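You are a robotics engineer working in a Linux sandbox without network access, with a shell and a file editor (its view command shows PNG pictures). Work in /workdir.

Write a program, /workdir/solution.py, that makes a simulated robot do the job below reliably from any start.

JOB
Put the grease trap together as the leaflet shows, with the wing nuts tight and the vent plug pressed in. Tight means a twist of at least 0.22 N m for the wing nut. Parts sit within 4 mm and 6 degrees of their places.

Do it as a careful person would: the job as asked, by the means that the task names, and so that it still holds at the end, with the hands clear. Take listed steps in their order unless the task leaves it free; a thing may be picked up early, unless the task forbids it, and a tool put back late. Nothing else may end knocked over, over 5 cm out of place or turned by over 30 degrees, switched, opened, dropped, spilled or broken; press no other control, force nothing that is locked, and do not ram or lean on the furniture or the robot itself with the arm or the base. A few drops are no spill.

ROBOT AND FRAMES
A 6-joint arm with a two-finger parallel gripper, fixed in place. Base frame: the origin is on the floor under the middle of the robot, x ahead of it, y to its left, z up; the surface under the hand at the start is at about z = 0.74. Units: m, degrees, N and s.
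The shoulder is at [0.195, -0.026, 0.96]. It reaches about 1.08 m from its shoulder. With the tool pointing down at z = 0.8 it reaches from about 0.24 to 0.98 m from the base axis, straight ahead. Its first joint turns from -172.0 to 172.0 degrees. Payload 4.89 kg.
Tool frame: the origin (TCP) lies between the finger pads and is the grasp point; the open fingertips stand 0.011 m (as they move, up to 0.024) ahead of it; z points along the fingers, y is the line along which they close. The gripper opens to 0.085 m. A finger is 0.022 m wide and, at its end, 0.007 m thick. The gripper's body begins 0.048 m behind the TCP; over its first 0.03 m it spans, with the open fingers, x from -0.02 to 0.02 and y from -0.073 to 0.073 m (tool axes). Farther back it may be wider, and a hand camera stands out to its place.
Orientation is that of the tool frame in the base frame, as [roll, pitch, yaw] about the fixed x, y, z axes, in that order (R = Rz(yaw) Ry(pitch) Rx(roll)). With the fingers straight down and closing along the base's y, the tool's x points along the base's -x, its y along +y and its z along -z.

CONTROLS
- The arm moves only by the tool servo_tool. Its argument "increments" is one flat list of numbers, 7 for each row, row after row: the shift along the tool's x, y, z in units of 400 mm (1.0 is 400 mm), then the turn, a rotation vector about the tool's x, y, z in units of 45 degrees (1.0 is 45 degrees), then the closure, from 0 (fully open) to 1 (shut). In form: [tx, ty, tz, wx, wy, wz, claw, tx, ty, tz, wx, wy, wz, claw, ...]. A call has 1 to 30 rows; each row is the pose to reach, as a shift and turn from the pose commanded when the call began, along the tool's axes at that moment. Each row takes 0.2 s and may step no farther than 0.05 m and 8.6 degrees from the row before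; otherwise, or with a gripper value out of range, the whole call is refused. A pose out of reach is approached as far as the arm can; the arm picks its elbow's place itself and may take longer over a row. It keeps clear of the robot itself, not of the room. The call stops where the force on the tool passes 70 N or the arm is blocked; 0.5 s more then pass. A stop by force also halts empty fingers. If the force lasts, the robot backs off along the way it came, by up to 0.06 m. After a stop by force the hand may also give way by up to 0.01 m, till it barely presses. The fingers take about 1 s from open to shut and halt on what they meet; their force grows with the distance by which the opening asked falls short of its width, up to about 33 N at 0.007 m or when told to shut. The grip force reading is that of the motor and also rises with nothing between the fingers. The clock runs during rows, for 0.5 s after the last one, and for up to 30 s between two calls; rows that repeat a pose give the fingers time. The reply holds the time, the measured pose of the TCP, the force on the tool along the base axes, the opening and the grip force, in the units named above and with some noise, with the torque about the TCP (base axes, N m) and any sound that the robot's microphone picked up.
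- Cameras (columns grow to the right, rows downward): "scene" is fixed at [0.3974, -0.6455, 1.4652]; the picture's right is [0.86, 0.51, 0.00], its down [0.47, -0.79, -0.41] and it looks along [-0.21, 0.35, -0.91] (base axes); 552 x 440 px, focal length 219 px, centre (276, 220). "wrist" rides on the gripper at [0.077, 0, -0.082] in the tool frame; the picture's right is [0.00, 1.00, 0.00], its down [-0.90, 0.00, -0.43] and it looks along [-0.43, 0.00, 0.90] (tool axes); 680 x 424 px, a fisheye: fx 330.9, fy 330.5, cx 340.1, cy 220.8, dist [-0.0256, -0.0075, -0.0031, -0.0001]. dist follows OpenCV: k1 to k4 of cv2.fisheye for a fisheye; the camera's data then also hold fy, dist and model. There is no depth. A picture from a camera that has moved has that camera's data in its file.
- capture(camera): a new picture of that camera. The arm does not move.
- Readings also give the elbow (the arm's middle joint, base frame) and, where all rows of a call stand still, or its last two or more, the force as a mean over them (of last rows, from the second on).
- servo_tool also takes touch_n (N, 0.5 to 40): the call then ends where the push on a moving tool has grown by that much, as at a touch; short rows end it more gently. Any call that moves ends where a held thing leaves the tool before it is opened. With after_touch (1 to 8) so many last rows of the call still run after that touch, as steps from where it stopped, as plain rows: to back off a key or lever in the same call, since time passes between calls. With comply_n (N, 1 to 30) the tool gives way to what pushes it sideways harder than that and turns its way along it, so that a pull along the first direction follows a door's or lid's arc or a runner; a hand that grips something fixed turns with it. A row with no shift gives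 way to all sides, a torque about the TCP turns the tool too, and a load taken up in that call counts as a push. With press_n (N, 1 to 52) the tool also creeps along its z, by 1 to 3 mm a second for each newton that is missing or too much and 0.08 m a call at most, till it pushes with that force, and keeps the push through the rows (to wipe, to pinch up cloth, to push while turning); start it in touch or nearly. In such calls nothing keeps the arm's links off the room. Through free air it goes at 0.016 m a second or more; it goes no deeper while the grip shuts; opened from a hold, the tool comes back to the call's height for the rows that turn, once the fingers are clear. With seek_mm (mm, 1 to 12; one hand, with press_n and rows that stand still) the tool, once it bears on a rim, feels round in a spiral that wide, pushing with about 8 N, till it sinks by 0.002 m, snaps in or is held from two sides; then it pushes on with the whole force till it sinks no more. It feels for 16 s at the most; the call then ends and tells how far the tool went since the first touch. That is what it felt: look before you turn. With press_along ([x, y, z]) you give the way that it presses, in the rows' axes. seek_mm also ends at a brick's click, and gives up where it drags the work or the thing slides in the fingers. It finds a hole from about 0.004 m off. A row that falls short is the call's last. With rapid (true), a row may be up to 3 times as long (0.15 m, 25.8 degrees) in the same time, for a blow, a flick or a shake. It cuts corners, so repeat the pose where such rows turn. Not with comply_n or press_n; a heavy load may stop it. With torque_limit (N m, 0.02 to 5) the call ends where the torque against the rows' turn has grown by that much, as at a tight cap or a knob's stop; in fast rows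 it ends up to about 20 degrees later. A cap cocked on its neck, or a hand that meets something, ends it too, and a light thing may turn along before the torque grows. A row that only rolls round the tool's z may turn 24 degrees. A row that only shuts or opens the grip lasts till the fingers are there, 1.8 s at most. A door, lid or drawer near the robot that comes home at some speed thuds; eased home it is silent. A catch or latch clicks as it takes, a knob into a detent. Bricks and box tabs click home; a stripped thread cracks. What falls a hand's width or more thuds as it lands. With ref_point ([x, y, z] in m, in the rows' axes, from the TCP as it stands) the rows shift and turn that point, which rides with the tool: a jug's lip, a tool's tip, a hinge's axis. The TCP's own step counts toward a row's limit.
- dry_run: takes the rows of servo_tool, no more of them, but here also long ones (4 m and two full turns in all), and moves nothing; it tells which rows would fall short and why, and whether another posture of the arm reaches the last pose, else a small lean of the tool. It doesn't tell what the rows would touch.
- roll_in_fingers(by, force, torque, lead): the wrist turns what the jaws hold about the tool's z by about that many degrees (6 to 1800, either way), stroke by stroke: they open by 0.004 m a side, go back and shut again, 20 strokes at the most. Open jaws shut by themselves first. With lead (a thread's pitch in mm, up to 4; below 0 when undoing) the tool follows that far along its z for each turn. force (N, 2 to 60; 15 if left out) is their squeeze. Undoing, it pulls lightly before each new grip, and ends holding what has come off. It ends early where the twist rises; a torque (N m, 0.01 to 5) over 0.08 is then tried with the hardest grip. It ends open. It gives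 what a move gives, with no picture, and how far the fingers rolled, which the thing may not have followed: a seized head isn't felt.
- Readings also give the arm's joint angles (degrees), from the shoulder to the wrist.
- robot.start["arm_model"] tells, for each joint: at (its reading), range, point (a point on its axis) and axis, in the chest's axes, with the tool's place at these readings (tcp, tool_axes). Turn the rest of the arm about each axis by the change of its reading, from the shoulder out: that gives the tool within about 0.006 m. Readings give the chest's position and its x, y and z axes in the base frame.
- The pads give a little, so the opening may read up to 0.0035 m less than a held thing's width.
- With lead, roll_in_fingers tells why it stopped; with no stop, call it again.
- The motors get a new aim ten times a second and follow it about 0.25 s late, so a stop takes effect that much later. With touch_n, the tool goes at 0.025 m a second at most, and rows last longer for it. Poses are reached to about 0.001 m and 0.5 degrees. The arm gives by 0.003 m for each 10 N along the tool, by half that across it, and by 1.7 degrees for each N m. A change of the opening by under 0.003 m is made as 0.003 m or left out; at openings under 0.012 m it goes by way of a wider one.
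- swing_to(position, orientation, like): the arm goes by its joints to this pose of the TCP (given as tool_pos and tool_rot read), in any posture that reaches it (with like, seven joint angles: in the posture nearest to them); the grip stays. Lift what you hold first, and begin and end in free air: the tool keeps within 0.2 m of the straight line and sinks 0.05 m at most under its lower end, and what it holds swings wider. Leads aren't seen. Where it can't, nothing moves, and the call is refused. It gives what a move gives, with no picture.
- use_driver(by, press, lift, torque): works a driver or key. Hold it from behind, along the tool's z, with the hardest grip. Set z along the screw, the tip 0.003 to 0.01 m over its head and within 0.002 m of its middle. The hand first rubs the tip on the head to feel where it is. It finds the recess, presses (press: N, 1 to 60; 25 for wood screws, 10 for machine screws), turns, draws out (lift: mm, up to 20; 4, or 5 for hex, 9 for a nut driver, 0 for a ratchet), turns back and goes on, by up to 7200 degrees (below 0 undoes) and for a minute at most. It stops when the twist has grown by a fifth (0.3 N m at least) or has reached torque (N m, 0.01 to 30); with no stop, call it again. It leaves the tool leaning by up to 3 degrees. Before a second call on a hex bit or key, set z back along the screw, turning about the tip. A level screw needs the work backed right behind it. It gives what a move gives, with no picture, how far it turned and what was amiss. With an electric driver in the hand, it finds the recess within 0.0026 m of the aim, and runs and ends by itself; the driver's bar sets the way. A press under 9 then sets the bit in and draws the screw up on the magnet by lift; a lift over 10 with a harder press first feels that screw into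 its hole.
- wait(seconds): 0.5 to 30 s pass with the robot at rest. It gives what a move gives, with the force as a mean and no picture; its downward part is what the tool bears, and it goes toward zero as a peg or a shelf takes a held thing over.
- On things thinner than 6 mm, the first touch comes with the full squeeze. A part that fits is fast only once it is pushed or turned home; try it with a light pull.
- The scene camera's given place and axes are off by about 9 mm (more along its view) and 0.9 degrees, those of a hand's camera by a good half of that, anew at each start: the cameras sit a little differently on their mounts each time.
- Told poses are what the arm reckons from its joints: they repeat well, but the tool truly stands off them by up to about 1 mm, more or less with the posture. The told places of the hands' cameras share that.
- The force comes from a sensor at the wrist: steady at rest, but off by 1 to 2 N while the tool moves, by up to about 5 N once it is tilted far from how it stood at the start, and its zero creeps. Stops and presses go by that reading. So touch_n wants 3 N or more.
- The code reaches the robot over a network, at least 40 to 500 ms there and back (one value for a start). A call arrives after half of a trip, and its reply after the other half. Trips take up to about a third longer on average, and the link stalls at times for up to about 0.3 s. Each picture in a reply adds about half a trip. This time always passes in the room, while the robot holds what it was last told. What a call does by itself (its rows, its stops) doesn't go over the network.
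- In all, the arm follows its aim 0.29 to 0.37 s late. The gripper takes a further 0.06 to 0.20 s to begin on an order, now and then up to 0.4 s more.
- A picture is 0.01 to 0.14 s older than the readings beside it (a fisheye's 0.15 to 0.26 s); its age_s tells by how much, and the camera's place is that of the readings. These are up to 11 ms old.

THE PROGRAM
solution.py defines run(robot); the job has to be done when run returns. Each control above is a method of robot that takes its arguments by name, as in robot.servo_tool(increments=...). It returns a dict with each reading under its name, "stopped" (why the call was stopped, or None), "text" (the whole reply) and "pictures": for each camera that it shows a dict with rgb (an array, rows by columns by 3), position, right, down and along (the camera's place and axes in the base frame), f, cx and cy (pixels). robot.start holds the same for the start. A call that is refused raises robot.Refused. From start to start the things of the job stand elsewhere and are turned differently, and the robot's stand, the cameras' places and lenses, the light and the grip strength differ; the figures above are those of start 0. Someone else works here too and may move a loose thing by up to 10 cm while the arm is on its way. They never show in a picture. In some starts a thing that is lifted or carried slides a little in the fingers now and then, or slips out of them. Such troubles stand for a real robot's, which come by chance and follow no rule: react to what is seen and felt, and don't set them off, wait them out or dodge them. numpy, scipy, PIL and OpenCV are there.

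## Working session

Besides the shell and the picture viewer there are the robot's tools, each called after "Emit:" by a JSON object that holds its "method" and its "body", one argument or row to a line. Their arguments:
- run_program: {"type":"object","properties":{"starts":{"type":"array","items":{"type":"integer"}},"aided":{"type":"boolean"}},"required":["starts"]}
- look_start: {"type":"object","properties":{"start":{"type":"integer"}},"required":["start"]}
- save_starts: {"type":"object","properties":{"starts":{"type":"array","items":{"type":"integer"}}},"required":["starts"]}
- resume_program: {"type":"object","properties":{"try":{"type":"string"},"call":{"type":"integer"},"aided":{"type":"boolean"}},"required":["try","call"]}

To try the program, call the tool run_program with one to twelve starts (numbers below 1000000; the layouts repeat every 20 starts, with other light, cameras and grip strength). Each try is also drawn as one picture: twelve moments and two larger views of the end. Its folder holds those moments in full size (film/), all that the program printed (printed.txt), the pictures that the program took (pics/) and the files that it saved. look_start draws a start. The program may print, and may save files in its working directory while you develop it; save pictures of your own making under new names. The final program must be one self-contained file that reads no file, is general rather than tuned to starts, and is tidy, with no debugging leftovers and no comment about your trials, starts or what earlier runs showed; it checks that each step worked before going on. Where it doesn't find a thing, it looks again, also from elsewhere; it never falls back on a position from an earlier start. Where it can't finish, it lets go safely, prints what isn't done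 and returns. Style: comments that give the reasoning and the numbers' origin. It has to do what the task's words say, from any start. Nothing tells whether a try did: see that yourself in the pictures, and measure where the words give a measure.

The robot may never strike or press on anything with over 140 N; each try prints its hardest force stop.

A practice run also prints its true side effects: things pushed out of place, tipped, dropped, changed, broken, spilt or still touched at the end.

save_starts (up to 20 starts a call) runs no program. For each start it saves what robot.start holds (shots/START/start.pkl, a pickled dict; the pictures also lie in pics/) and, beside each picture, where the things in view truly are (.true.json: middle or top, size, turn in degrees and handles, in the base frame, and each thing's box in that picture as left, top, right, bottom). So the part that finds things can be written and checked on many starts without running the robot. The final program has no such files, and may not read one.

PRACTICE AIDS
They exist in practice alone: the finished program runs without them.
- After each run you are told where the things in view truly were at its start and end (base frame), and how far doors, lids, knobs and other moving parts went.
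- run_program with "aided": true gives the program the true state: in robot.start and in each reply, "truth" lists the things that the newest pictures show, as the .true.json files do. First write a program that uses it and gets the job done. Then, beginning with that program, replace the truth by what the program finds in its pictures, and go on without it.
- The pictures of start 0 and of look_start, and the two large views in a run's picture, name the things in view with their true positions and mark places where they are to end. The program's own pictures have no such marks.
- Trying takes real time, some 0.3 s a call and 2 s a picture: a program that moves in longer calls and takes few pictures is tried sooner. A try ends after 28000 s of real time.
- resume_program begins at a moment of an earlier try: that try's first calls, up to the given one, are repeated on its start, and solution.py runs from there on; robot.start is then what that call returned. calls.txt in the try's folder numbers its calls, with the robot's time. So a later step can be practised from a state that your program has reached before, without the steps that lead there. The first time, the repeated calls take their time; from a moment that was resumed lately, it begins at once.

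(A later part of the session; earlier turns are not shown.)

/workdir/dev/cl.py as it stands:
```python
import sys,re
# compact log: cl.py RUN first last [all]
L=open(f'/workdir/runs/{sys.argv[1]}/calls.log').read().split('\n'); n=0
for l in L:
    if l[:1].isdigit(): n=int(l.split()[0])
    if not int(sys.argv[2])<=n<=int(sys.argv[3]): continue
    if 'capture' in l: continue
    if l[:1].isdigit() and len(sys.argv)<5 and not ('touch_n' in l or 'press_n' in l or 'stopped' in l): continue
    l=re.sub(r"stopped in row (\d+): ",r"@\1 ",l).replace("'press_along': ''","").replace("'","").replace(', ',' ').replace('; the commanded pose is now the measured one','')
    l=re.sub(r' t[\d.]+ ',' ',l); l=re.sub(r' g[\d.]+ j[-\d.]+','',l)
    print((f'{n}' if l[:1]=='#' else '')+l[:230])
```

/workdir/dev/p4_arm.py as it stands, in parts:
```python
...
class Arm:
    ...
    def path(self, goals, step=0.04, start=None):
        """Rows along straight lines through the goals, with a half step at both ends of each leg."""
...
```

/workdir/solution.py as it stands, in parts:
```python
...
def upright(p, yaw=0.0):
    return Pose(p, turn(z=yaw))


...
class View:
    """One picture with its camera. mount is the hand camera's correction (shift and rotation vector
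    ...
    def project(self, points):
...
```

```bash
cd /workdir/runs; for d in 010_start*; do echo "$d: $(grep -E "torque_limit|^# tight" $d/calls.log | sed -E "s/.*press_n.*stopped in row ([0-9]+).*/P@\1/; s/.*press_n.*/P/; s/.*stopped in row ([0-9]+).*/@\1/; s/.*torque_limit.*/./; s/# tight ([0-9.]+).*/T\1 |/" | tr '\n' ' ' | cut -c1-200)"; done; cat > ../dev/t17.py <<'E'
import sys,re,glob
for d in sorted(glob.glob('/workdir/runs/%s_start*'%sys.argv[1])):
    L=open(d+'/calls.log').read().split('\n')
    for i,l in enumerate(L):
        if "'press_n': 4, 'torque_limit'" in l:
            g=lambda s,k: re.search(k+r'\[([^\]]*)\]',s).group(1)
            dn=[x for x in L[i-12:i] if x.startswith(('# down','# sought'))]
            k=[x for x in L[i+1:i+4] if 'torque_limit' in x][0]
            z0=float(g(L[i-1],' p').split(',')[2]); z1=float(g(l,' p').split(',')[2])
            print(d[-7:], 'BAD' if 'stopped' in k else 'ok ', ' '.join(x[2:].replace(' |','') for x in dn), 'F',g(L[i-1],' F'),'|',g(l,' F'),'z %.1f %.1f'%(z0*1e3,z1*1e3), re.search(r' r(\d+)',l).group(1), re.search(r' g([\d.]+)',l).group(1))
E
python3 ../dev/t17.py 011 | cut -c1-200
```

```text
010_start0: P . . . . . . . . . . @19 T0.380 | 
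010_start10: 
010_start2: P . . . . . . . . . . @18 T0.390 | P . . . . . . . . . . @19 T0.360 | P . . . . . . . . . . @18 T0.330 | P@5 
010_start3: P . . . . . . . . . . @19 T0.360 | 
010_start4: P . . . . . . . . . . @19 T0.450 | P . . . . . . . . . . @19 T0.450 | P . . . . . . . . . . @19 T0.340 | 
010_start5: P . . . . . . . . . . @19 T0.380 | 
010_start6: 
010_start7: P . . . . . . . . . . @19 T0.370 | 
010_start8: 
010_start9: 
_start0 BAD down [-0.3 0.5 7.6 0.10 0.07 0.03] sought [-0.7 -0.1 0.7 -0.90 -0.43 0.53] F 0.48, -1.39, 3.1 | -4.4, 1.2, 4.5 z 891.3 890.7 11 32.8
start10 ok  down [-0.4 -0.4 -0.1 -0.10 -0.14 -0.15] F 0.04, -1.78, 3.86 | 3.6, 0.2, 2.1 z 891.6 890.9 10 27.7
start10 ok  down [-1.1 -0.2 0.8 0.10 0.24 0.07] F 0.82, -1.43, 3.3 | 0.5, -1.9, 3.1 z 891.0 890.3 12 27.9
start10 BAD down [-0.5 -0.4 8.1 -0.00 0.09 -0.28] sought [-0.1 -1.5 0.0 0.50 -0.01 0.22] F 3.37, 1.74, 3.61 | 4.0, 2.1, 4.0 z 891.1 890.6 11 27.9
start11 ok  down [0.6 0.5 0.3 0.20 -0.06 -0.10] F -0.35, -1.06, 3.76 | -1.6, 1.8, 3.5 z 891.5 890.6 12 29.2
start11 ok  down [0.9 0.5 0.5 0.10 0.07 0.12] F -0.4, 0.14, 3.59 | -0.4, 0.6, 2.9 z 891.2 890.5 11 29.0
start11 ok  down [0.8 0.1 7.7 0.10 0.13 -0.24] sought [1.1 0.5 0.8 -0.80 -0.37 -0.14] F -3.51, -0.61, 3.52 | -2.8, 1.3, 2.9 z 891.3 890.6 11 28.9
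start11 BAD down [0.2 -0.2 9.9 -0.10 0.10 -0.15] sought [1.9 1.2 0.2 -0.20 -0.30 -0.03] F -3.47, -2.69, 3.62 | -3.0, 0.3, 2.8 z 891.3 890.4 11 28.7
start12 ok  down [0.6 -0.2 -0.0 0.30 -0.21 -0.05] F -0.18, 0.86, 4.06 | 5.5, 2.9, 3.8 z 891.5 890.7 12 23.8
start12 ok  down [1.0 0.3 6.4 0.00 -0.05 -0.04] sought [1.2 0.4 -0.2 -0.70 -0.25 -0.04] F -0.13, 0.46, 3.59 | 5.8, 4.6, 3.3 z 891.2 890.3 11 24.4
start12 ok  down [0.8 0.6 0.3 0.20 -0.14 0.10] F -3.5, 1.89, 3.81 | 3.6, 5.0, 3.1 z 891.7 891.1 11 24.1
start12 BAD down [0.8 0.2 6.6 0.20 -0.08 -0.28] sought [0.9 -0.1 -1.0 -0.70 -0.28 0.12] F 0.4, 0.2, 3.88 | 9.9, 4.0, 3.0 z 892.0 891.4 11 23.6
_start2 BAD down [-0.5 -0.0 8.4 -0.10 0.08 -0.09] sought [1.9 1.2 -0.8 0.30 0.08 -0.09] F -3.76, -4.03, 3.44 | -3.9, -2.5, 5.6 z 890.8 890.0 12 26.7
_start2 BAD down [0.2 0.3 8.1 -0.00 0.05 -0.17] sought [0.5 1.7 0.1 0.40 0.05 -0.17] F -6.45, -2.15, 3.49 | -5.6, -2.4, 3.0 z 891.1 890.2 11 26.8
_start4 ok  down [-0.0 -0.3 -0.8 -0.10 -0.07 -0.10] F 0.69, -2.34, 3.68 | 0.8, -2.7, 3.6 z 891.8 891.1 11 43.0
_start4 ok  down [-0.5 -0.9 -0.6 -0.10 -0.02 -0.16] F 0.37, -2.88, 3.74 | -1.6, -3.9, 4.7 z 891.4 891.0 11 42.9
_start4 ok  down [-0.7 -0.2 -0.2 -0.00 0.04 -0.05] F 3.17, -2.05, 3.59 | -0.4, -3.3, 3.5 z 891.6 890.8 11 42.6
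_start4 BAD down [-1.1 -0.9 8.4 -0.10 0.20 0.01] sought [-2.0 -0.6 0.8 -0.20 0.20 0.01] F 0.93, -2.27, 3.9 | -2.1, -2.2, 4.2 z 891.5 890.5 12 43.0
_start5 ok  down [-0.0 0.2 -0.9 -0.00 0.01 -0.05] F -0.94, 0.52, 4.35 | -5.8, 1.0, 5.5 z 892.0 891.1 11 27.5
_start5 ok  down [0.8 0.3 -0.2 -0.00 -0.37 -0.01] F -1.45, 0.45, 3.97 | 0.7, 1.6, 3.4 z 891.8 890.9 12 27.4
_start5 BAD down [-0.4 0.0 5.8 0.10 -0.00 -0.15] sought [-0.1 0.1 -1.9 -0.10 -0.70 -0.15] F -3.23, 2.4, 3.3 | -6.1, 1.3, 5.5 z 891.9 891.1 11 28.2
_start8 ok  down [0.3 0.2 7.9 0.20 0.02 0.31] sought [0.5 0.6 0.4 -0.80 -0.48 0.71] F -0.38, 1.06, 3.2 | -3.3, 1.5, 3.3 z 891.4 890.5 10 24.0
_start8 BAD down [0.0 0.2 7.6 0.10 -0.09 -0.29] sought [-0.9 0.4 0.1 -0.30 -0.59 -0.09] F -1.22, 1.12, 3.64 | -10.4, -2.7, 2.5 z 891.7 890.6 11 23.1
_start9 ok  down [1.0 0.5 0.4 -0.00 -0.20 0.03] F -4.18, -0.44, 3.63 | -3.6, 1.8, 4.5 z 892.0 891.2 11 28.2
_start9 BAD down [-0.3 -0.1 9.7 -0.10 0.24 -0.11] sought [1.8 0.8 0.7 0.10 -0.56 -0.01] F -3.31, -1.61, 3.49 | -2.1, 3.8, 3.0 z 891.4 890.5 11 28.6
```

```bash
cd /workdir/runs; cat > ../dev/t18.py <<'E'
import sys,pickle,numpy as np
def load(run):
    f=open(f'/workdir/runs/{run}/log.pkl','rb'); out=[]
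    while True:
        try: n,kw,d=pickle.load(f)
        except EOFError: break
        d=dict(d); d.pop('pictures',None); out.append((n,kw,d))
    return out
if __name__=='__main__':
    L=load(sys.argv[1]); last=None
    for i,(n,kw,d) in enumerate(L):
        if int(sys.argv[3])<=i<=int(sys.argv[4]):
            s=[(t['centre'],t['foot_top_z'],t['yaw'],t['tilt']) for t in d.get('truth') or [] if sys.argv[2] in t['name'] and t['centre'][2]>float(sys.argv[5])]
            if s!=last and s: print(i,n,s)
            last=s
E
python3 ../dev/t18.py 011_start0 nut 180 242 0.8 | cut -c1-200; for s in 2 5 9 ; do python3 ../dev/t18.py 011_start$s nut 0 999 0.8 | tail -1 | cut -c1-300; done; grep -B1 -A3 -E "^# down" 010_start[2345]/calls.log | grep -E "seek_mm|# down" | tail -22 | cut -c1-210; ls 011_start0; grep -n -i -E "click|crack|sound|thud" 011_start*/calls.log | cut -c1-60,160-330 | head
```

```text
181 servo_tool [([0.289, -0.76, 0.914], [0.902, 0.926], -167.0, 12)]
184 servo_tool [([0.29, -0.761, 0.915], [0.903, 0.926], -167.0, 12)]
185 servo_tool [([0.289, -0.76, 0.886], [0.874, 0.897], -167.0, 12)]
186 servo_tool [([0.289, -0.76, 0.886], [0.874, 0.898], -167.0, 12)]
187 servo_tool [([0.289, -0.76, 0.88], [0.868, 0.892], -167.0, 8)]
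188 servo_tool [([0.288, -0.761, 0.873], [0.863, 0.884], -166.0, 0)]
194 servo_tool [([0.288, -0.761, 0.873], [0.862, 0.883], -67.0, 0)]
196 servo_tool [([0.288, -0.761, 0.872], [0.862, 0.883], 122.0, 0)]
198 servo_tool [([0.288, -0.761, 0.872], [0.862, 0.883], 43.0, 0)]
199 servo_tool [([0.288, -0.761, 0.872], [0.862, 0.883], 45.0, 0)]
200 servo_tool [([0.288, -0.761, 0.872], [0.861, 0.882], -110.0, 0)]
201 servo_tool [([0.288, -0.761, 0.872], [0.861, 0.882], -107.0, 0)]
212 servo_tool [([0.289, -0.76, 0.916], [0.905, 0.927], 13.0, 0)]
214 capture [([0.288, -0.761, 0.872], [0.861, 0.882], -107.0, 0), ([0.289, -0.76, 0.916], [0.905, 0.927], 13.0, 0)]
215 servo_tool [([0.288, -0.761, 0.872], [0.861, 0.882], -107.0, 0), ([0.29, -0.761, 0.915], [0.904, 0.926], 13.0, 0)]
216 servo_tool [([0.288, -0.761, 0.872], [0.861, 0.882], -107.0, 0), ([0.29, -0.761, 0.89], [0.879, 0.9], 13.0, 0)]
217 servo_tool [([0.288, -0.761, 0.872], [0.861, 0.882], -115.0, 0), ([0.295, -0.766, 0.884], [0.871, 0.896], 11.0, 6)]
218 servo_tool [([0.288, -0.761, 0.872], [0.861, 0.882], -115.0, 0), ([0.295, -0.766, 0.913], [0.901, 0.925], 11.0, 6)]
219 servo_tool [([0.288, -0.761, 0.872], [0.861, 0.882], -115.0, 0), ([0.29, -0.761, 0.915], [0.903, 0.927], 12.0, 6)]
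221 servo_tool [([0.288, -0.761, 0.872], [0.861, 0.882], -115.0, 0), ([0.29, -0.761, 0.915], [0.902, 0.927], 12.0, 6)]
222 servo_tool [([0.288, -0.761, 0.872], [0.861, 0.882], -115.0, 0), ([0.29, -0.762, 0.89], [0.877, 0.902], 12.0, 6)]
223 servo_tool [([0.288, -0.761, 0.871], [0.861, 0.882], -167.0, 0), ([0.29, -0.765, 0.884], [0.872, 0.896], 13.0, 5)]
224 servo_tool [([0.288, -0.761, 0.871], [0.861, 0.882], -167.0, 0), ([0.289, -0.765, 0.913], [0.901, 0.925], 13.0, 5)]
225 servo_tool [([0.288, -0.761, 0.871], [0.861, 0.882], -167.0, 0), ([0.29, -0.762, 0.914], [0.901, 0.926], 13.0, 6)]
227 servo_tool [([0.288, -0.761, 0.871], [0.861, 0.882], -167.0, 0), ([0.29, -0.761, 0.914], [0.902, 0.927], 12.0, 5)]
228 servo_tool [([0.288, -0.761, 0.871], [0.861, 0.882], -167.0, 0), ([0.29, -0.761, 0.888], [0.876, 0.9], 12.0, 4)]
229 servo_tool [([0.288, -0.761, 0.871], [0.861, 0.882], -173.0, 0), ([0.286, -0.761, 0.887], [0.876, 0.899], 14.0, 3)]
230 servo_tool [([0.288, -0.761, 0.871], [0.861, 0.882], -173.0, 0), ([0.287, -0.761, 0.914], [0.902, 0.925], 14.0, 3)]
231 servo_tool [([0.288, -0.761, 0.871], [0.861, 0.882], -173.0, 0), ([0.29, -0.761, 0.914], [0.903, 0.926], 13.0, 4)]
233 servo_tool [([0.288, -0.761, 0.871], [0.861, 0.882], -173.0, 0), ([0.29, -0.761, 0.913], [0.902, 0.925], 13.0, 4)]
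234 servo_tool [([0.288, -0.761, 0.871], [0.861, 0.882], -173.0, 0), ([0.29, -0.761, 0.888], [0.877, 0.899], 13.0, 3)]
235 servo_tool [([0.288, -0.761, 0.871], [0.861, 0.882], 174.0, 0), ([0.288, -0.761, 0.885], [0.872, 0.897], 16.0, 7)]
236 servo_tool [([0.288, -0.761, 0.871], [0.861, 0.882], 174.0, 0), ([0.289, -0.762, 0.914], [0.901, 0.926], 16.0, 7)]
237 servo_tool [([0.288, -0.761, 0.871], [0.861, 0.882], 174.0, 0), ([0.575, -0.52, 0.915], [0.902, 0.927], -133.0, 6)]
238 servo_tool [([0.288, -0.761, 0.871], [0.861, 0.882], 174.0, 0), ([0.575, -0.52, 0.827], [0.815, 0.839], -133.0, 6)]
239 servo_tool [([0.288, -0.761, 0.871], [0.861, 0.882], 174.0, 0)]
282 capture [([0.578, 0.632, 0.867], [0.857, 0.878], -73.0, 0)]
333 servo_tool [([0.514, -0.052, 0.872], [0.861, 0.882], -146.0, 0), ([0.789, -0.084, 0.867], [0.857, 0.878], 51.0, 0), ([0.503, -0.147, 0.867], [0.857, 0.878], 16.0, 0)]
286 capture [([0.547, 0.618, 0.873], [0.862, 0.883], -31.0, 0)]
010_start4/calls.log:# down [-0.1 0.4 7.5 | -0.20 0.30 0.05]
010_start4/calls.log-271 t780.6 r8 {'press_n': 8, 'press_along': '', 'seek_mm': 5} p[0.7189, -0.3359, 0.8933] [180.0, -0.3, -123.9] F[-3.01, -1.27, 4.94] M-0.01 w0.0133 g42.7 j-93.5 the tool went since the firs
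010_start5/calls.log:# down [0.3 -0.3 -0.5 | -0.10 0.10 -0.17]
010_start5/calls.log:# down [0.2 -0.2 0.1 | -0.00 -0.10 -0.01]
010_start5/calls.log:# down [0.4 0.1 0.4 | -0.10 0.10 0.34]
010_start5/calls.log:# down [0.5 -0.4 1.4 | 0.16 -0.02 0.06]
010_start5/calls.log:# down [-0.1 -0.4 -0.3 | 0.00 -0.00 0.10]
010_start5/calls.log:# down [0.2 0.5 -0.2 | -0.00 0.10 0.18]
010_start5/calls.log:# down [-0.2 0.6 0.4 | -0.20 0.00 -0.11]
010_start5/calls.log:# down [0.1 0.6 -0.1 | 0.00 -0.07 -0.26]
010_start5/calls.log:# down [0.4 0.2 10.8 | -0.09 0.09 0.09]
010_start5/calls.log-189 t468.7 r8 {'press_n': 8, 'press_along': '', 'seek_mm': 5} p[0.504, -0.1457, 0.8876] [-179.7, -2.7, -126.8] F[-0.87, -0.37, 5.79] M0.0 w0.0133 g28.1 j-86.6 the tool went since the first 
010_start5/calls.log:# down [0.9 0.6 12.8 | -0.06 0.21 0.63]
010_start5/calls.log-233 t617.0 r8 {'press_n': 8, 'press_along': '', 'seek_mm': 5} p[0.7878, -0.0883, 0.8915] [-179.5, -0.9, -96.6] F[-0.86, -0.63, 5.47] M0.0 w0.0133 g27.8 j-100.6 the tool went since the first
010_start5/calls.log:# down [0.1 -0.0 15.7 | 0.03 -0.01 -0.02]
010_start5/calls.log-239 t630.1 r8 {'press_n': 8, 'press_along': '', 'seek_mm': 5} p[0.7876, -0.0876, 0.8917] [-179.4, -1.1, -97.1] F[-1.42, 0.15, 6.13] M0.01 w0.0133 g27.9 j-100.0 the tool went since the first
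010_start5/calls.log:# down [-0.0 -0.3 15.9 | -0.17 0.19 -0.01]
010_start5/calls.log-245 t644.0 r8 {'press_n': 8, 'press_along': '', 'seek_mm': 5} p[0.7878, -0.0871, 0.8918] [-179.3, -1.3, -97.2] F[-0.8, -0.38, 6.24] M-0.02 w0.0133 g28.5 j-99.8 the tool went since the first
010_start5/calls.log:# down [-0.0 0.1 16.7 | -0.07 -0.01 -0.00]
010_start5/calls.log-251 t657.2 r8 {'press_n': 8, 'press_along': '', 'seek_mm': 5} p[0.788, -0.0868, 0.8925] [-179.9, -0.9, -97.2] F[-1.72, 0.29, 6.08] M-0.01 w0.0133 g28.0 j-99.9 the tool went since the first 
010_start5/calls.log:# down [-0.1 -0.5 16.6 | -0.17 -0.01 -0.22]
010_start5/calls.log-257 t670.2 r8 {'press_n': 8, 'press_along': '', 'seek_mm': 5} p[0.7878, -0.0859, 0.8924] [-179.0, -1.2, -97.2] F[-1.05, 0.03, 6.09] M0.0 w0.0133 g27.9 j-99.8 the tool went since the first t
calls.log
calls.txt
film
film.png
log.pkl
pics
printed.txt
solution.py
```

```bash
cd /workdir/runs; for s in 2 11 12 9; do echo "== $s"; grep -E "torque_limit|^# tight" 011_start$s/calls.log | sed -E "s/.*press_n.* M([-0-9.]+) .*/P\1/; s/.* M([-0-9.]+) .* j([-0-9.]+) stopped in row ([0-9]+).*/\1@\3(j\2)/; s/.*torque_limit.* M([-0-9.]+) .*/\1/; s/# tight ([0-9.]+).*/T\1 \n/" | tr '\n' ' ' | sed 's/ P/\nP/g'; echo; done; python3 ../dev/t18.py 011_start9 nut 0 260 0.8 | tail -22 | awk '{print $1,$(NF-6),$(NF-5),$(NF-4),$(NF-3),$(NF-2),$(NF-1),$NF}' | tail -14; python3 ../dev/cl.py 011_start9 228 246 a | cut -c1-170
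```

```text
== 2
P0.05 -0.01@18(j99.2) 0.03 0.04 0.05 0.03 0.04 0.02 0.04 0.03 0.04 -0.17@18(j96.6) T0.340  
P0.05 -0.02@17(j75.9) 0.0@11(j-104.7) 0.0@3(j-104.7) 
== 11
P0.05 0.04 0.03 0.03 0.04 0.03 0.04 0.04 0.05 0.04 0.04 -0.04@18(j98.3) T0.340  
P0.05 0.05 0.05 0.05 0.03 0.05 0.06 0.05 0.04 0.05 0.02 -0.04@19(j108.9) T0.320  
P0.05 0.04 0.04 0.05 0.05 0.04 0.04 0.04 0.04 0.05 0.06 0.01@20(j132.1) T0.340  
P-0.01 -0.02@13(j-2.4) 0.04 0.03 0.04 0.04 0.04 0.05 0.04 0.05 0.02 0.04 -0.01@19(j125.4) T0.370   
== 12
P0.02 0.01 0.04 0.0 0.02 0.02 0.02 0.03 0.02 0.01 0.01 -0.04@17(j94.4) T0.370  
P0.03 0.02 0.03 0.03 0.02 0.0 0.02 0.04 0.03 0.03 0.03 -0.03@19(j135.6) T0.340  
P0.05 0.06 0.05 0.05 0.05 0.04 0.02 0.02 0.03 0.04 0.04 -0.05@19(j113.8) T0.370  
P0.04 -0.02@12(j-7.1) -0.01@6(j0.9) 0.05 0.04 0.04 0.03 0.04 0.05 0.02 0.04 0.04 0.04 -0.03@19(j119.9) T0.320   
== 9
P0.02 0.03 0.03 0.01 0.01 0.02 0.02 0.02 0.0 0.04 0.0 -0.14@19(j113.0) T0.380  
P0.0 -0.11@10(j20.8) -0.04@8(j-72.3) 0.05@10(j55.6) 
226 ([0.537, 0.326, 0.867], [0.857, 0.878], 63.0, 0)]
227 ([0.537, 0.326, 0.867], [0.857, 0.878], 63.0, 0)]
228 ([0.537, 0.326, 0.867], [0.857, 0.878], 63.0, 0)]
229 ([0.537, 0.326, 0.867], [0.857, 0.878], 63.0, 0)]
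234 ([0.537, 0.326, 0.867], [0.857, 0.878], 63.0, 0)]
240 ([0.537, 0.326, 0.867], [0.857, 0.878], 63.0, 0)]
241 ([0.537, 0.326, 0.867], [0.857, 0.878], 63.0, 0)]
244 [([0.547, 0.618, 0.873], [0.862, 0.883], -26.0, 0)]
252 [([0.549, 0.616, 0.915], [0.904, 0.925], 129.0, 1)]
254 ([0.549, 0.616, 0.915], [0.904, 0.925], 129.0, 1)]
255 ([0.574, 0.5, 1.09], [1.075, 1.105], 45.0, 15)]
257 ([0.548, 0.617, 0.914], [0.904, 0.925], 129.0, 1)]
258 ([0.548, 0.617, 0.887], [0.877, 0.898], 129.0, 0)]
260 ([0.548, 0.617, 0.887], [0.877, 0.898], 129.0, 1)]
228 r8 {touch_n: 5} p[0.5503 0.6155 0.9014] [-179.9 -0.3 -51.3] F[0.7 0.4 1.3] M-0.01 w0.0133 @4 TOUCH
228# down [-0.3 -0.1 9.7 | -0.10 0.24 -0.11]
229 r8 {press_n: 8  seek_mm: 5} p[0.5485 0.6164 0.8924] [179.9 0.5 -51.2] F[-0.69 -0.01 6.14] M-0.02 w0.0133 the tool went since the first touch: [-0.0019 0.0009 -0.0089]
229# sought [1.8 0.8 0.7 | 0.10 -0.56 -0.01]
230 r2  p[0.5485 0.6164 0.8924] [179.9 0.5 -51.2] F[0.45 0.47 0.4] M-0.02 w0.0295 
231 r3  p[0.5491 0.6171 0.8911] [-180.0 0.0 -51.2] F[0.35 -0.19 -0.17] M-0.03 w0.0295 
232 r2  p[0.5482 0.6165 0.8914] [179.8 0.0 -51.1] F[-1.82 -1.83 0.04] M-0.01 w0.0133 
233 r5 {press_n: 4 } p[0.5482 0.6164 0.8914] [179.8 0.0 -51.1] F[-3.31 -1.61 3.49] M-0.01 w0.0133 
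234 r11 {press_n: 4 torque_limit: 0.15} p[0.5479 0.619 0.8905] [-179.7 -0.1 57.1] F[-2.1 3.8 3.0] M0.0 w0.0133 
235 r2  p[0.5478 0.6191 0.8905] [-179.7 -0.1 57.0] F[0.2 -0.11 -0.03] M-0.02 w0.0468 
236 r21 {torque_limit: 0.12} p[0.5504 0.6159 0.889] [-179.9 0.0 -159.1] F[0.2 -0.7 -0.7] M-0.11 w0.0468 @10 the torque grew by the amount asked
236# bound 432 @10 the torque grew by the amount asked
237 r2  p[0.5504 0.6159 0.889] [-179.9 0.1 -162.4] F[0.53 0.21 0.06] M-0.02 w0.0468 
238 r27 {torque_limit: 0.12} p[0.5493 0.6167 0.8905] [-180.0 0.2 -66.0] F[0.0 -0.3 -0.3] M-0.04 w0.0468 @8 the torque grew by the amount asked
238# bound 753 @8 the torque grew by the amount asked
239 r2  p[0.5493 0.6167 0.8905] [180.0 0.2 -66.7] F[0.23 -0.24 0.21] M-0.02 w0.0468 
240 r15 {torque_limit: 0.12} p[0.5451 0.6183 0.8894] [-180.0 -0.5 166.3] F[-1.8 0.0 0.6] M0.05 w0.0139 @10 the torque grew by the amount asked
240# bound 989 @10 the torque grew by the amount asked
241 r2  p[0.545 0.6182 0.8895] [-180.0 -0.5 173.2] F[0.26 -0.24 -0.22] M-0.03 w0.0459 
241# TROUBLE the wing nut doesnt run down its thread
242 r6  p[0.5459 0.6182 0.93] [-180.0 -0.5 173.2] F[0.3 0.5 -0.9] M-0.04 w0.0459 
242# plan wing nut cost 6.3 tilt 0 j6 96
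243 r12  p[0.4233 0.6762 0.957] [179.9 0.1 -135.1] F[0.74 -0.11 -0.17] M-0.02 w0.0849 
244# matches wing nut [([465.0 718.7 752.1 | 0.00 0.00 134.49] (0.8) 70)]
244# plan wing nut cost 7.6 tilt 0 j6 97
245 r21  p[0.4655 0.7189 0.8014] [-179.8 -0.2 134.4] F[0.28 -0.11 -0.37] M-0.01 w0.0304 
246# near [465.0 718.7 752.1 | 0.00 0.00 -45.51] [463.8 717.1 755.9 | 0.00 0.00 -45.91] 0.73 142 0.75 72
246#    truth-est [-1.  0. -1.] yaw 1 tilt 0 est tilt 0
```

```bash
cd /workdir/runs; cat > ../dev/t19.py <<'E'
import sys,numpy as np
sys.path.insert(0,'/workdir/dev')
from t18 import load
L=load(sys.argv[1])
for i,(n,kw,d) in enumerate(L):
    if int(sys.argv[2])<=i<=int(sys.argv[3]) and 'tool_pos' in d:
        p=np.array(d['tool_pos']); ts=[t for t in d.get('truth') or [] if 'nut' in t['name'] and np.linalg.norm(np.array(t['centre'][:2])-p[:2])<0.02]
        r=np.array(kw['increments']).reshape(-1,7)
        print(i,p,d['tool_rot'],'M',d['moment'],'w',d['gripper_width'],[(t['centre'],t['yaw']) for t in ts],'| row1',(r[0,:3]*400).round(1),(r[0,3:6]*45).round(1),'last',(r[-1,:3]*400).round(1),(r[-1,3:6]*45).round(1))
E
python3 ../dev/t19.py 011_start9 231 241; echo; python3 ../dev/t19.py 011_start0 192 200 | cut -c1-220; python3 - <<'E'
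import sys
sys.path.insert(0,'/workdir/dev')
from t18 import load
print(load('011_start9')[236][2]['text'])
E
```

```text
231 [0.5491 0.6171 0.8911] [-180.0, 0.0, -51.2] M [0.06, 0.0, -0.03] w 0.0295 [([0.547, 0.618, 0.873], -51.0)] | row1 [ 0.  -0.9  1. ] [ 0.1  0.5 -0. ] last [ 0.  -0.9  1. ] [ 0.1  0.5 -0. ]
232 [0.5482 0.6165 0.8914] [179.8, 0.0, -51.1] M [0.01, 0.04, -0.01] w 0.0133 [([0.547, 0.618, 0.873], -51.0)] | row1 [0. 0. 0.] [0. 0. 0.] last [0. 0. 0.] [0. 0. 0.]
233 [0.5482 0.6164 0.8914] [179.8, 0.0, -51.1] M [0.01, 0.05, -0.01] w 0.0133 [([0.547, 0.618, 0.873], -51.0)] | row1 [0. 0. 0.] [0. 0. 0.] last [0. 0. 0.] [0. 0. 0.]
234 [0.5479 0.619  0.8905] [-179.7, -0.1, 57.1] M [0.19, 0.12, 0.0] w 0.0133 [([0.547, 0.618, 0.873], 58.0)] | row1 [0. 0. 0.] [ 0.  -0.  22.9] last [0. 0. 0.] [   0.    0. -108.]
235 [0.5478 0.6191 0.8905] [-179.7, -0.1, 57.0] M [0.06, 0.04, -0.02] w 0.0468 [([0.547, 0.618, 0.873], 58.0)] | row1 [0. 0. 0.] [0. 0. 0.] last [0. 0. 0.] [0. 0. 0.]
236 [0.5504 0.6159 0.889 ] [-179.9, 0.0, -159.1] M [0.13, 0.04, -0.11] w 0.0468 [([0.547, 0.618, 0.873], 58.0)] | row1 [-0.6  1.6 -0.2] [-0.1  0.   0. ] last [-0.6  1.6  0.3] [-0.1  0.   0.1]
237 [0.5504 0.6159 0.889 ] [-179.9, 0.1, -162.4] M [-0.01, 0.1, -0.02] w 0.0468 [([0.547, 0.618, 0.873], 58.0)] | row1 [0. 0. 0.] [0. 0. 0.] last [0. 0. 0.] [0. 0. 0.]
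238 [0.5493 0.6167 0.8905] [-180.0, 0.2, -66.0] M [0.08, 0.0, -0.04] w 0.0468 [([0.547, 0.618, 0.873], 58.0)] | row1 [ 0.8  1.3 -1.2] [-0.1  0.1  0. ] last [ 0.8  1.3 -0.3] [1.000e-01 2.000e-01 1.408e+02]
239 [0.5493 0.6167 0.8905] [180.0, 0.2, -66.7] M [0.04, 0.02, -0.02] w 0.0468 [([0.547, 0.618, 0.873], 58.0)] | row1 [0. 0. 0.] [0. 0. 0.] last [0. 0. 0.] [0. 0. 0.]
240 [0.5451 0.6183 0.8894] [-180.0, -0.5, 166.3] M [0.0, 0.03, 0.05] w 0.0139 [([0.547, 0.618, 0.873], -33.0)] | row1 [-0.2  0.   1.2] [-0.   0.2  0. ] last [-0.2  0.   1.9] [-2.000e-01  1.000e-01 -1.235e+02]
241 [0.545  0.6182 0.8895] [-180.0, -0.5, 173.2] M [0.1, 0.05, -0.03] w 0.0459 [([0.547, 0.618, 0.873], -26.0)] | row1 [0. 0. 0.] [0. 0. 0.] last [0. 0. 0.] [0. 0. 0.]

192 [ 0.2902 -0.7607  0.8914] [-179.9, 0.2, -166.6] M [-0.09, -0.05, -0.01] w 0.0133 [([0.288, -0.761, 0.873], -166.0)] | row1 [0. 0. 0.] [0. 0. 0.] last [0. 0. 0.] [0. 0. 0.]
193 [ 0.2902 -0.7607  0.8913] [-179.9, 0.2, -166.6] M [-0.07, -0.06, -0.02] w 0.0133 [([0.288, -0.761, 0.873], -166.0)] | row1 [0. 0. 0.] [0. 0. 0.] last [0. 0. 0.] [0. 0. 0.]
194 [ 0.2886 -0.7597  0.8907] [179.7, 0.3, -67.9] M [0.0, -0.01, 0.0] w 0.0133 [([0.288, -0.761, 0.873], -67.0)] | row1 [0. 0. 0.] [ 0.  -0.  23.8] last [0. 0. 0.] [  0.    0.  -98.7]
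195 [ 0.2885 -0.7597  0.8907] [179.8, 0.3, -68.0] M [-0.05, -0.01, -0.03] w 0.0464 [([0.288, -0.761, 0.873], -67.0)] | row1 [0. 0. 0.] [0. 0. 0.] last [0. 0. 0.] [0. 0. 0.]
196 [ 0.2888 -0.7608  0.8882] [179.7, 0.2, -58.7] M [-0.05, -0.04, -0.05] w 0.0133 [([0.288, -0.761, 0.872], 122.0)] | row1 [ 0.7 -0.6  0. ] [-0.1  0.1  0. ] last [ 0.7 -0.6  0.5] [-0.1  0.1 -0. ]
197 [ 0.2888 -0.7608  0.8881] [179.7, 0.2, -58.6] M [-0.04, 0.02, -0.02] w 0.0464 [([0.288, -0.761, 0.872], 122.0)] | row1 [0. 0. 0.] [0. 0. 0.] last [0. 0. 0.] [0. 0. 0.]
198 [ 0.289  -0.7608  0.8898] [-179.9, 0.1, 41.7] M [-0.09, -0.06, 0.01] w 0.0133 [([0.288, -0.761, 0.872], 43.0)] | row1 [ 0.2 -1.2 -2.1] [ 0.3  0.2 -0. ] last [ 0.2 -1.2 -1.5] [0.3 0.2 9.3]
199 [ 0.289  -0.7608  0.8898] [-179.8, 0.1, 44.2] M [-0.04, -0.03, -0.02] w 0.0464 [([0.288, -0.761, 0.872], 45.0)] | row1 [0. 0. 0.] [0. 0. 0.] last [0. 0. 0.] [0. 0. 0.]
200 [ 0.2884 -0.7621  0.8889] [-179.9, 0.3, 68.4] M [-0.02, -0.08, 0.04] w 0.0133 [([0.288, -0.761, 0.872], -110.0)] | row1 [1.  0.3 0.2] [-0.2  0.1  0. ] last [1.  0.3 1. ] [ -0.    0.3 112.1]
clock: 614.6
tool_pos: [0.5504, 0.6159, 0.889]
tool_rot: [-179.9, 0.0, -159.1]
ft_force: [0.2, -0.7, -0.7]
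moment: [0.13, 0.04, -0.11]
gripper_width: 0.0468
gripper_force: 0.1
joint angles: [41.7, 45.8, 0.0, 62.9, 108.6, 90.1, 20.8]
elbow: [0.2832, 0.2079, 1.2561]
joints allow a turn about the tool's z of: [150.0, -200.0]
chest position: [-0.0001, -0.0, 0.96]
chest axes: [[1.0, 0.0, 0.0], [0.0, 1.0, 0.0], [0.0, 0.0, 1.0]]
stopped in row 10: the torque grew by the amount asked; the commanded pose is now the measured one
```

```bash
cd /workdir/runs; cat > ../dev/t20.py <<'E'
import sys,numpy as np,glob
sys.path.insert(0,'/workdir/dev')
from t18 import load
R=[]
for s in (0,2,4,5,8,9,10,11,12):
    L=load(f'011_start{s}'); k=0
    for i,(n,kw,d) in enumerate(L):
        if 'torque_limit' in kw:
            if 'press_n' in kw: k=0; continue
            k+=1; r=np.array(kw['increments']).reshape(-1,7)
            if k<9: R.append((np.linalg.norm(r[0,3:6])*45, bool(d['stopped'])))
R.sort(); print(len(R),'tilt<0.01:',sum(a<0.01 for a,b in R),'stopped',sum(b for a,b in R if a<0.01)); print(' '.join('%.2f%s'%(a,'*'*b) for a,b in R if a>=0.01))
E
python3 ../dev/t20.py; n=$(grep -n TROUBLE 011_start12/calls.log | head -1 | cut -d: -f1); sed -n "$((n-22)),$((n+1))p" 011_start12/calls.log | grep -v capture | sed "s/'press_along': '', //" | cut -c1-330; python3 ../dev/t18.py 011_start12 plug 350 380 0.8 | cut -c1-100
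```

```text
165 tilt<0.01: 133 stopped 0
0.01 0.04 0.05 0.07* 0.08* 0.09* 0.10* 0.10* 0.10* 0.14* 0.14* 0.14* 0.15* 0.19* 0.20* 0.20* 0.20* 0.22* 0.22 0.22 0.23 0.25* 0.30* 0.32* 0.36* 0.36* 0.36 0.41* 0.42* 0.50* 0.63* 0.63*
# near [858.8 183.0 768.0 | 0.00 0.00 0.00] [858.9 183.1 768.7 | 0.00 0.00 0.00] 0.9 188 0.77 92
#    truth-est [1. 1. 1.]  tilt 0 est tilt 0
354 t1005.8 r3  p[0.8598, 0.1833, 0.8072] [-179.9, -0.1, 179.9] F[0.9, 0.63, 0.9] M0.01 w0.0443 g0.2 j3.6 
355 t1008.4 r9 {'touch_n': 5} p[0.8597, 0.1833, 0.7844] [-179.9, -0.1, 179.9] F[1.4, 0.9, 1.2] M0.01 w0.0443 g0.1 j3.6 
356 t1010.1 r2  p[0.8597, 0.1833, 0.7845] [-179.9, -0.1, 179.9] F[1.44, 0.74, 1.18] M0.01 w0.0239 g23.8 j3.6 
# gripped [0.0 0.2 -1.0 | 0.00 0.00 -0.00] 0.51
#    truth-est [1. 1. 1.]  tilt 0 est tilt 0
358 t1012.4 r7  p[0.8596, 0.1834, 0.8043] [-179.9, -0.1, 179.9] F[1.52, -0.13, 0.48] M-0.02 w0.0239 g23.8 j3.6 
359 t1016.9 r19  p[0.6082, -0.0709, 0.9452] [179.8, -0.2, -170.1] F[1.02, -0.33, 0.58] M-0.02 w0.0239 g23.6 j-31.3 
# slide [-0.0 0.2 0.0 | -0.00 0.00 0.00] 0.45 47
#    truth-est [ 1. -0.  2.]  tilt 0 est tilt 0
# follow [-0.2 0.4 0.0 | 0.00 0.00 -0.08] 0.68 87 ('[-3.0 0.3 0.0 | 0.00 0.00 -179.83]', (0.48), 86)
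361 t1018.9 r5  p[0.6094, -0.0718, 0.9452] [179.8, -0.2, -170.1] F[1.06, 0.25, 0.64] M-0.01 w0.0239 g23.9 j-31.3 
362 t1020.8 r3 {'touch_n': 5} p[0.6087, -0.0718, 0.9162] [179.8, -0.2, -170.1] F[1.4, 0.0, 0.7] M-0.01 w0.0239 g23.9 j-31.4 
363 t1022.1 r3  p[0.6087, -0.0718, 0.9162] [179.8, -0.2, -170.1] F[1.49, 0.2, 0.7] M-0.01 w0.0239 g24.3 j-31.4 
364 t1024.2 r10 {'touch_n': 5} p[0.608, -0.0718, 0.9024] [179.8, -0.3, -170.1] F[-0.3, 1.3, 1.1] M0.01 w0.0239 g23.4 j-31.3 stopped in row 8: TOUCH
# down [-0.9 0.1 7.4 | 0.20 0.21 0.00]
365 t1030.2 r8 {'press_n': 28, 'seek_mm': 5} p[0.6073, -0.0717, 0.8814] [-179.9, 1.8, -170.0] F[0.01, 0.96, 17.5] M0.05 w0.0236 g24.3 j-31.9 the tool went since the first touch: [-0.0011, 0.0001, -0.02] | heard: snap | stopped in row 8: it sank and bears again, or is held from two sides; the commanded pose is now the measured on
# sought [-1.0 0.2 -13.6 | -0.10 -1.89 0.10]
# TROUBLE the vent plug didn't go into its place
366 t1032.1 r6  p[0.608, -0.0713, 0.9296] [-179.9, 1.7, -170.0] F[1.9, 0.4, 0.4] M-0.03 w0.0236 g23.2 j-31.7 heard: pop
359 servo_tool [([0.608, -0.071, 0.919], [0.907, 0.931], -81.0, 0)]
361 servo_tool [([0.61, -0.072, 0.919], [0.907, 0.931], -81.0, 0)]
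362 servo_tool [([0.609, -0.072, 0.89], [0.878, 0.902], -81.0, 0)]
364 servo_tool [([0.608, -0.071, 0.876], [0.864, 0.888], -81.0, 1)]
365 servo_tool [([0.608, -0.071, 0.867], [0.855, 0.879], -82.0, 0)]
366 servo_tool [([0.609, -0.071, 0.915], [0.903, 0.927], -82.0, 1)]
367 servo_tool [([0.61, -0.071, 0.929], [0.917, 0.942], -82.0, 1)]
369 servo_tool [([0.609, -0.072, 0.931], [0.918, 0.943], -82.0, 1)]
370 servo_tool [([0.609, -0.072, 0.901], [0.889, 0.914], -82.0, 1)]
372 servo_tool [([0.609, -0.071, 0.876], [0.864, 0.889], -82.0, 1)]
373 servo_tool [([0.609, -0.071, 0.915], [0.903, 0.927], -82.0, 1)]
374 servo_tool [([0.609, -0.071, 0.93], [0.918, 0.942], -82.0, 1)]
377 servo_tool [([0.609, -0.071, 0.901], [0.889, 0.914], -82.0, 1)]
379 servo_tool [([0.609, -0.071, 0.877], [0.864, 0.889], -82.0, 1)]
380 servo_tool [([0.609, -0.071, 0.915], [0.903, 0.927], -82.0, 1)]
```

```bash
cd /workdir/runs; python3 ../dev/cl.py 011_start13 20 45 | grep -v "matches\|plan" | cut -c1-200; python3 ../dev/t18.py 011_start13 yellow 20 40 0.7 | cut -c1-100
```

```text
20 r13 {touch_n: 5} p[0.3893 -0.6066 0.843] [-179.9 -0.1 64.4] F[0.0 0.5 1.1] M0.0 w0.0203 
22# gripped [0.0 0.0 -0.3 | -0.00 -0.14 0.00] 0.76
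22#    truth-est [ 1.  0. -1.] yaw -0 tilt 0 est tilt 0
25# slide [-0.0 -0.0 -1.2 | -0.00 -0.21 0.00] 1.0 17
25#    truth-est [-0. -0.  1.] yaw -0 tilt 0 est tilt 0
25# follow [0.1 -0.3 0.0 | 0.00 0.00 0.09] 0.98 188 ([0.1 -0.3 0.0 | 0.00 0.00 -179.91] (0.98) 188)
27 r4 {touch_n: 5} p[0.6234 -0.4228 0.9564] [-179.7 -0.1 42.4] F[-0.8 0.0 0.5] M0.0 w0.0029 
31 r30 {touch_n: 5} p[0.6236 -0.4235 0.9507] [-179.8 -0.2 42.4] F[-0.6 -0.9 0.9] M-0.01 w0.0029 @5 TOUCH
31# down [-0.2 0.5 102.2 | -0.20 -0.11 0.16]
31# TROUBLE the yellow baffle didnt go into its place
34# slide [-0.0 0.0 0.0 | 0.00 0.13 -0.00] 0.94 17
34#    truth-est [ 0.  0. -0.] yaw -0 tilt 1 est tilt 0
34# follow [0.1 1.1 0.0 | 0.00 0.00 -0.05] 0.98 192 ([0.1 1.1 0.0 | 0.00 0.00 179.95] (0.98) 192)
36 r4 {touch_n: 5} p[0.6245 -0.423 0.9564] [180.0 -0.6 42.4] F[-0.4 -0.2 1.2] M0.0 w0.0029 
39 r30 {touch_n: 5} p[0.6231 -0.4234 0.9497] [180.0 -0.5 42.4] F[-0.6 -0.6 -0.1] M-0.02 w0.0029 @5 TOUCH
39# down [1.2 -0.0 101.2 | 0.00 0.31 0.21]
40 r8 {press_n: 8  seek_mm: 5} p[0.6228 -0.4281 0.9456] [-179.9 -1.3 45.3] F[-3.95 -2.71 8.1] M0.0 w0.0029 the tool went since the first touch: [-0.0001 -0.0042 -0.0038]
40# sought [4.5 3.3 97.1 | -0.10 1.11 3.11]
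40# TROUBLE the yellow baffle didnt go into its place
43# slide [-0.0 0.0 1.1 | 0.00 1.71 0.00] 0.71 17
43#    truth-est [ 1.  0. -0.] yaw 0 tilt 3 est tilt 2
43# follow [-0.3 -1.2 0.0 | 0.00 0.00 0.09] 0.97 185 ([-0.3 -1.2 0.0 | 0.00 0.00 -179.91] (0.97) 185)
45 r4 {touch_n: 5} p[0.623 -0.423 0.9551] [-179.9 1.9 42.0] F[-0.7 -0.3 0.9] M0.0 w0.0029 
20 servo_tool [([0.388, -0.607, 0.791], [0.744, 0.839], -25.0, 0)]
21 servo_tool [([0.389, -0.608, 0.792], [0.744, 0.839], -26.0, 0)]
22 capture [([0.389, -0.608, 0.791], [0.744, 0.839], -26.0, 0)]
23 servo_tool [([0.389, -0.608, 0.812], [0.764, 0.859], -26.0, 0)]
24 servo_tool [([0.623, -0.423, 0.952], [0.904, 0.999], -48.0, 0)]
26 servo_tool [([0.623, -0.423, 0.952], [0.905, 1.0], -48.0, 0)]
27 servo_tool [([0.623, -0.423, 0.905], [0.858, 0.953], -48.0, 0)]
29 servo_tool [([0.623, -0.425, 0.904], [0.857, 0.952], -48.0, 0)]
30 servo_tool [([0.623, -0.424, 0.905], [0.858, 0.953], -48.0, 0)]
31 servo_tool [([0.623, -0.424, 0.899], [0.852, 0.947], -48.0, 0)]
33 servo_tool [([0.623, -0.423, 0.952], [0.904, 1.0], -48.0, 0)]
34 capture [([0.623, -0.423, 0.952], [0.904, 1.0], -48.0, 1)]
35 servo_tool [([0.624, -0.423, 0.954], [0.905, 1.002], -48.0, 1)]
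36 servo_tool [([0.624, -0.423, 0.905], [0.857, 0.953], -48.0, 1)]
38 servo_tool [([0.623, -0.424, 0.905], [0.857, 0.953], -48.0, 1)]
39 servo_tool [([0.623, -0.424, 0.899], [0.85, 0.947], -48.0, 1)]
40 servo_tool [([0.624, -0.427, 0.896], [0.845, 0.947], -45.0, 4)]
```

```bash
cd /workdir/runs; for s in 4 6 8; do echo "== $s"; n=$(grep -n "TROUBLE the arm" 011_start$s/calls.log | head -1 | cut -d: -f1); sed -n "$((n-2)),$((n+9))p" 011_start$s/calls.log | grep -v "capture\|plan" | sed -E "s/; the commanded.*//; s/ F\[.*\] M[-0-9.]+//" | cut -c1-170; done; python3 ../dev/t18.py 011_start6 outlet 100 135 0.7 | cut -c1-100;  python3 ../dev/t18.py 011_start8 yellow 15 30 0.7 | cut -c1-100; python3 ../dev/t18.py 011_start4 basket 70 90 0.7 | cut -c1-100
```

```text
== 4
#    truth-est [1. 0. 1.] yaw 0 tilt 0 est tilt 0
81 t232.0 r7  p[0.5202, -0.5364, 0.8576] [-180.0, -0.1, 112.8] w0.0389 g1.5 j6.8 stopped in row 7: the held thing left the tool
# TROUBLE the arm was stopped: stopped in row 7: the held thing left the tool
82 t234.2 r2  p[0.5202, -0.5364, 0.8576] [-180.0, -0.1, 112.8] w0.0545 g0.0 j6.8 
83 t236.9 r9  p[0.52, -0.5363, 0.9296] [-180.0, -0.1, 112.8] w0.0545 g0.1 j6.8 
84 t241.9 r17  p[0.5052, -0.544, 0.9667] [179.9, 0.2, -157.2] w0.0853 g0.1 j-84.6 
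# matches strainer basket [('[520.9 -536.5 834.4 | 0.00 0.00 23.00]', (0.99), 108), ('[503.7 -543.8 833.7 | 0.00 0.00 22.96]', (0.47), 108)]
86 t247.9 r19  p[0.5205, -0.5365, 0.869] [-180.0, -0.1, 113.2] w0.0705 g0.0 j6.5 
== 6
123 t331.8 r7  p[0.7351, 0.2195, 0.8532] [-180.0, 0.1, -180.0] w0.035 g27.9 j7.1 
124 t333.5 r20  p[0.7324, 0.2221, 0.9951] [-180.0, 0.2, -180.0] w0.0 g19.7 j7.4 stopped in row 6: the held thing left the tool
# TROUBLE the arm was stopped: stopped in row 6: the held thing left the tool
125 t334.6 r1  p[0.7325, 0.2221, 0.9951] [-180.0, 0.1, -180.0] w0.0 g21.9 j7.3 
126 t340.1 r17  p[0.7333, 0.2643, 0.9798] [179.8, -0.1, -89.8] w0.0851 g0.0 j-79.4 
# matches outlet pipe []
128 t345.7 r22  p[0.2434, 0.6991, 1.0875] [180.0, -5.1, -129.5] w0.0851 g0.0 j13.6 
130 t350.3 r17  p[0.239, 0.6977, 1.0884] [-179.7, -4.9, -39.2] w0.0851 g0.1 j-74.2 
== 8
#    truth-est [ 0. -0.  0.] yaw -0 tilt 0 est tilt 0
23 t64.5 r7  p[0.6986, -0.3957, 0.8631] [-179.7, 0.0, 85.4] w0.0 g17.9 j52.7 stopped in row 7: the held thing left the tool
# TROUBLE the arm was stopped: stopped in row 7: the held thing left the tool
24 t66.8 r8  p[0.6987, -0.3957, 0.9301] [-179.7, 0.1, 85.4] w0.0 g18.1 j52.7 
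25 t72.2 r17  p[0.6855, -0.3952, 0.9674] [-179.8, -0.1, 175.5] w0.0852 g0.1 j-38.2 
# matches yellow baffle [('[693.7 -395.2 838.6 | -3.18 -0.03 85.57]', (0.88), 143), ('[695.5 -371.2 838.9 | -3.22 -0.03 85.61]', (0.43), 143)]
27 t78.3 r19  p[0.6934, -0.3951, 0.8775] [176.6, -0.3, 85.5] w0.0204 g0.1 j51.5 
# near [693.7 -395.2 838.6 | 3.18 0.03 -94.43] [693.3 -395.1 840.2 | 2.85 0.04 -94.55] 0.87 286 0.85 143
100 capture [([0.736, 0.219, 0.786], [0.744, 0.828], -39.0, 0)]
121 servo_tool [([0.736, 0.219, 0.786], [0.744, 0.828], -39.0, 1)]
123 servo_tool [([0.737, 0.219, 0.806], [0.763, 0.848], -39.0, 1)]
124 servo_tool [([0.721, 0.181, 0.765], [0.739, 0.792], 3.0, 95)]
125 servo_tool [([0.676, 0.183, 0.76], [0.74, 0.78], 177.0, 86)]
15 servo_tool [([0.698, -0.396, 0.791], [0.744, 0.839], -4.0, 0)]
21 servo_tool [([0.699, -0.396, 0.792], [0.744, 0.839], -5.0, 0)]
23 servo_tool [([0.695, -0.395, 0.791], [0.744, 0.839], -4.0, 3)]
70 servo_tool [([0.52, -0.537, 0.789], [0.744, 0.834], -67.0, 0)]
81 servo_tool [([0.522, -0.538, 0.789], [0.744, 0.834], -67.0, 0)]
90 servo_tool [([0.522, -0.537, 0.789], [0.744, 0.834], -67.0, 0)]
```

```bash
cd /workdir/runs; grep "^# tank" 011_start13/calls.log | cut -c1-170; python3 ../dev/cl.py 011_start13 24 39 a | grep -v "#" | cut -c1-120; cat > ../dev/t21.py <<'E'
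import sys,numpy as np,glob,re
sys.path.insert(0,'/workdir/dev')
from t18 import load
import pickle
for d in sorted(glob.glob('/workdir/runs/011_start*')):
    st=pickle.load(open(d+'/log.pkl','rb'))[2]; t=[t for t in st['truth'] if 'tank' in t['name']][0]
    l=[l for l in open(d+'/calls.log') if l.startswith('# tank [')]
    if not l: continue
    v=[float(x) for x in re.findall(r'-?[\d.]+',l[-1])]
    a=np.radians(t['yaw']); e=np.array(v[:2])-1000*np.array(t['centre'][:2])
    print(d[-7:],(np.array([[np.cos(a),np.sin(a)],[-np.sin(a),np.cos(a)]])@e).round(1),'yaw %.1f'%((v[5]-t['yaw']+90)%180-90),v[6])
E
python3 ../dev/t21.py
```

```text
# tank? ('[612.0 -437.0 863.6 | 0.00 0.00 132.27]', (1.0), 196)
# tank above ('[629.1 -431.0 850.3 | 0.00 0.00 132.13]', (1.0), 196)
# tank [624.2 -426.2 853.0 | 0.00 0.00 132.15] 0.99 930 [(0.00154), (-0.00498), (-0.00372), (0.00316), (-0.00298), (-0.00139)]
24 r18  p[0.6234 -0.423 1.003] [-179.7 -0.1 42.4] F[-1.02 -0.08 0.38] M0.0 w0.0029 
26 r6  p[0.6233 -0.4231 1.0037] [-179.7 -0.1 42.4] F[-0.9 0.26 -0.41] M-0.01 w0.0029 
27 r4 {touch_n: 5} p[0.6234 -0.4228 0.9564] [-179.7 -0.1 42.4] F[-0.8 0.0 0.5] M0.0 w0.0029 
28 r3  p[0.6234 -0.4228 0.9564] [-179.7 -0.1 42.4] F[-0.8 -0.15 0.25] M-0.01 w0.0029 
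29 r3  p[0.6236 -0.424 0.9554] [-179.7 -0.1 42.4] F[-0.42 -0.38 0.93] M-0.01 w0.0029 
30 r3  p[0.6236 -0.4232 0.9565] [-179.7 -0.1 42.4] F[-0.45 -1.2 0.74] M-0.01 w0.0029 
31 r30 {touch_n: 5} p[0.6236 -0.4235 0.9507] [-179.8 -0.2 42.4] F[-0.6 -0.9 0.9] M-0.01 w0.0029 @5 TOUCH
32 r1  p[0.6235 -0.4234 0.9508] [-179.7 -0.2 42.4] F[-0.76 -0.53 0.69] M0.0 w0.0029 
33 r8  p[0.6232 -0.423 1.0035] [-179.9 -0.4 42.4] F[-0.71 -0.34 -0.13] M-0.02 w0.0029 
35 r6  p[0.6242 -0.4229 1.0049] [180.0 -0.6 42.4] F[-0.59 0.31 0.03] M-0.01 w0.0029 
36 r4 {touch_n: 5} p[0.6245 -0.423 0.9564] [180.0 -0.6 42.4] F[-0.4 -0.2 1.2] M0.0 w0.0029 
37 r3  p[0.6244 -0.4229 0.9564] [180.0 -0.6 42.4] F[-0.53 -0.29 1.19] M0.01 w0.0029 
38 r3  p[0.6233 -0.4232 0.9562] [180.0 -0.6 42.4] F[-0.37 -0.19 1.2] M0.01 w0.0029 
39 r30 {touch_n: 5} p[0.6231 -0.4234 0.9497] [180.0 -0.5 42.4] F[-0.6 -0.6 -0.1] M-0.02 w0.0029 @5 TOUCH
_start0 [-1.1 -0.1] yaw 0.4 0.98
start10 [-0.6  1. ] yaw -0.4 0.98
start11 [-0.  -0.9] yaw -0.4 0.99
start12 [1.2 1. ] yaw 0.2 0.98
start13 [1.  0.8] yaw 0.1 0.99
_start2 [0.3 0.5] yaw -0.1 0.99
_start4 [0.5 0.4] yaw 0.0 0.98
_start5 [-0.3  0.1] yaw 0.3 0.99
_start6 [-1.1  1. ] yaw 0.4 0.98
_start8 [ 0.8 -0. ] yaw -0.4 0.98
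_start9 [0.7 0.7] yaw -0.1 0.98
```

```bash
cd /workdir/dev; cat > t22.py <<'E'
import sys,pickle,numpy as np,cv2
sys.path.insert(0,'/workdir')
import solution as S
f=open('/workdir/runs/011_start13/log.pkl','rb'); L=[]
for i in range(30): L.append(pickle.load(f))
caps=[i for i,(n,k,d) in enumerate(L) if n=='capture']; print(caps)
mount=np.array([0.00154,-0.00498,-0.00372,0.00316,-0.00298,-0.00139]); tank=S.upright([.6242,-.4262,.853],132.15)
out=[]
for i in caps[3:5]:
    v=S.View(L[i][2]['pictures']['wrist'],mount)
    xs=np.arange(-160,160,0.35)*1e-3; ys=np.arange(-80,80,0.35)*1e-3
    g=np.dstack(list(np.meshgrid(xs,-ys))+[np.full((len(ys),len(xs)),-0.002)])
    px=v.project(tank(g)).astype(np.float32); out.append(cv2.remap(v.picture['rgb'],px,None,cv2.INTER_CUBIC))
im=np.vstack(out); im=np.clip(im*1.5,0,255).astype(np.uint8); cv2.imwrite('/workdir/v/a.png',im[...,::-1])
E
python3 t22.py
```

```text
[2, 4, 6, 8, 10, 12, 14, 16, 18, 22, 25]
```

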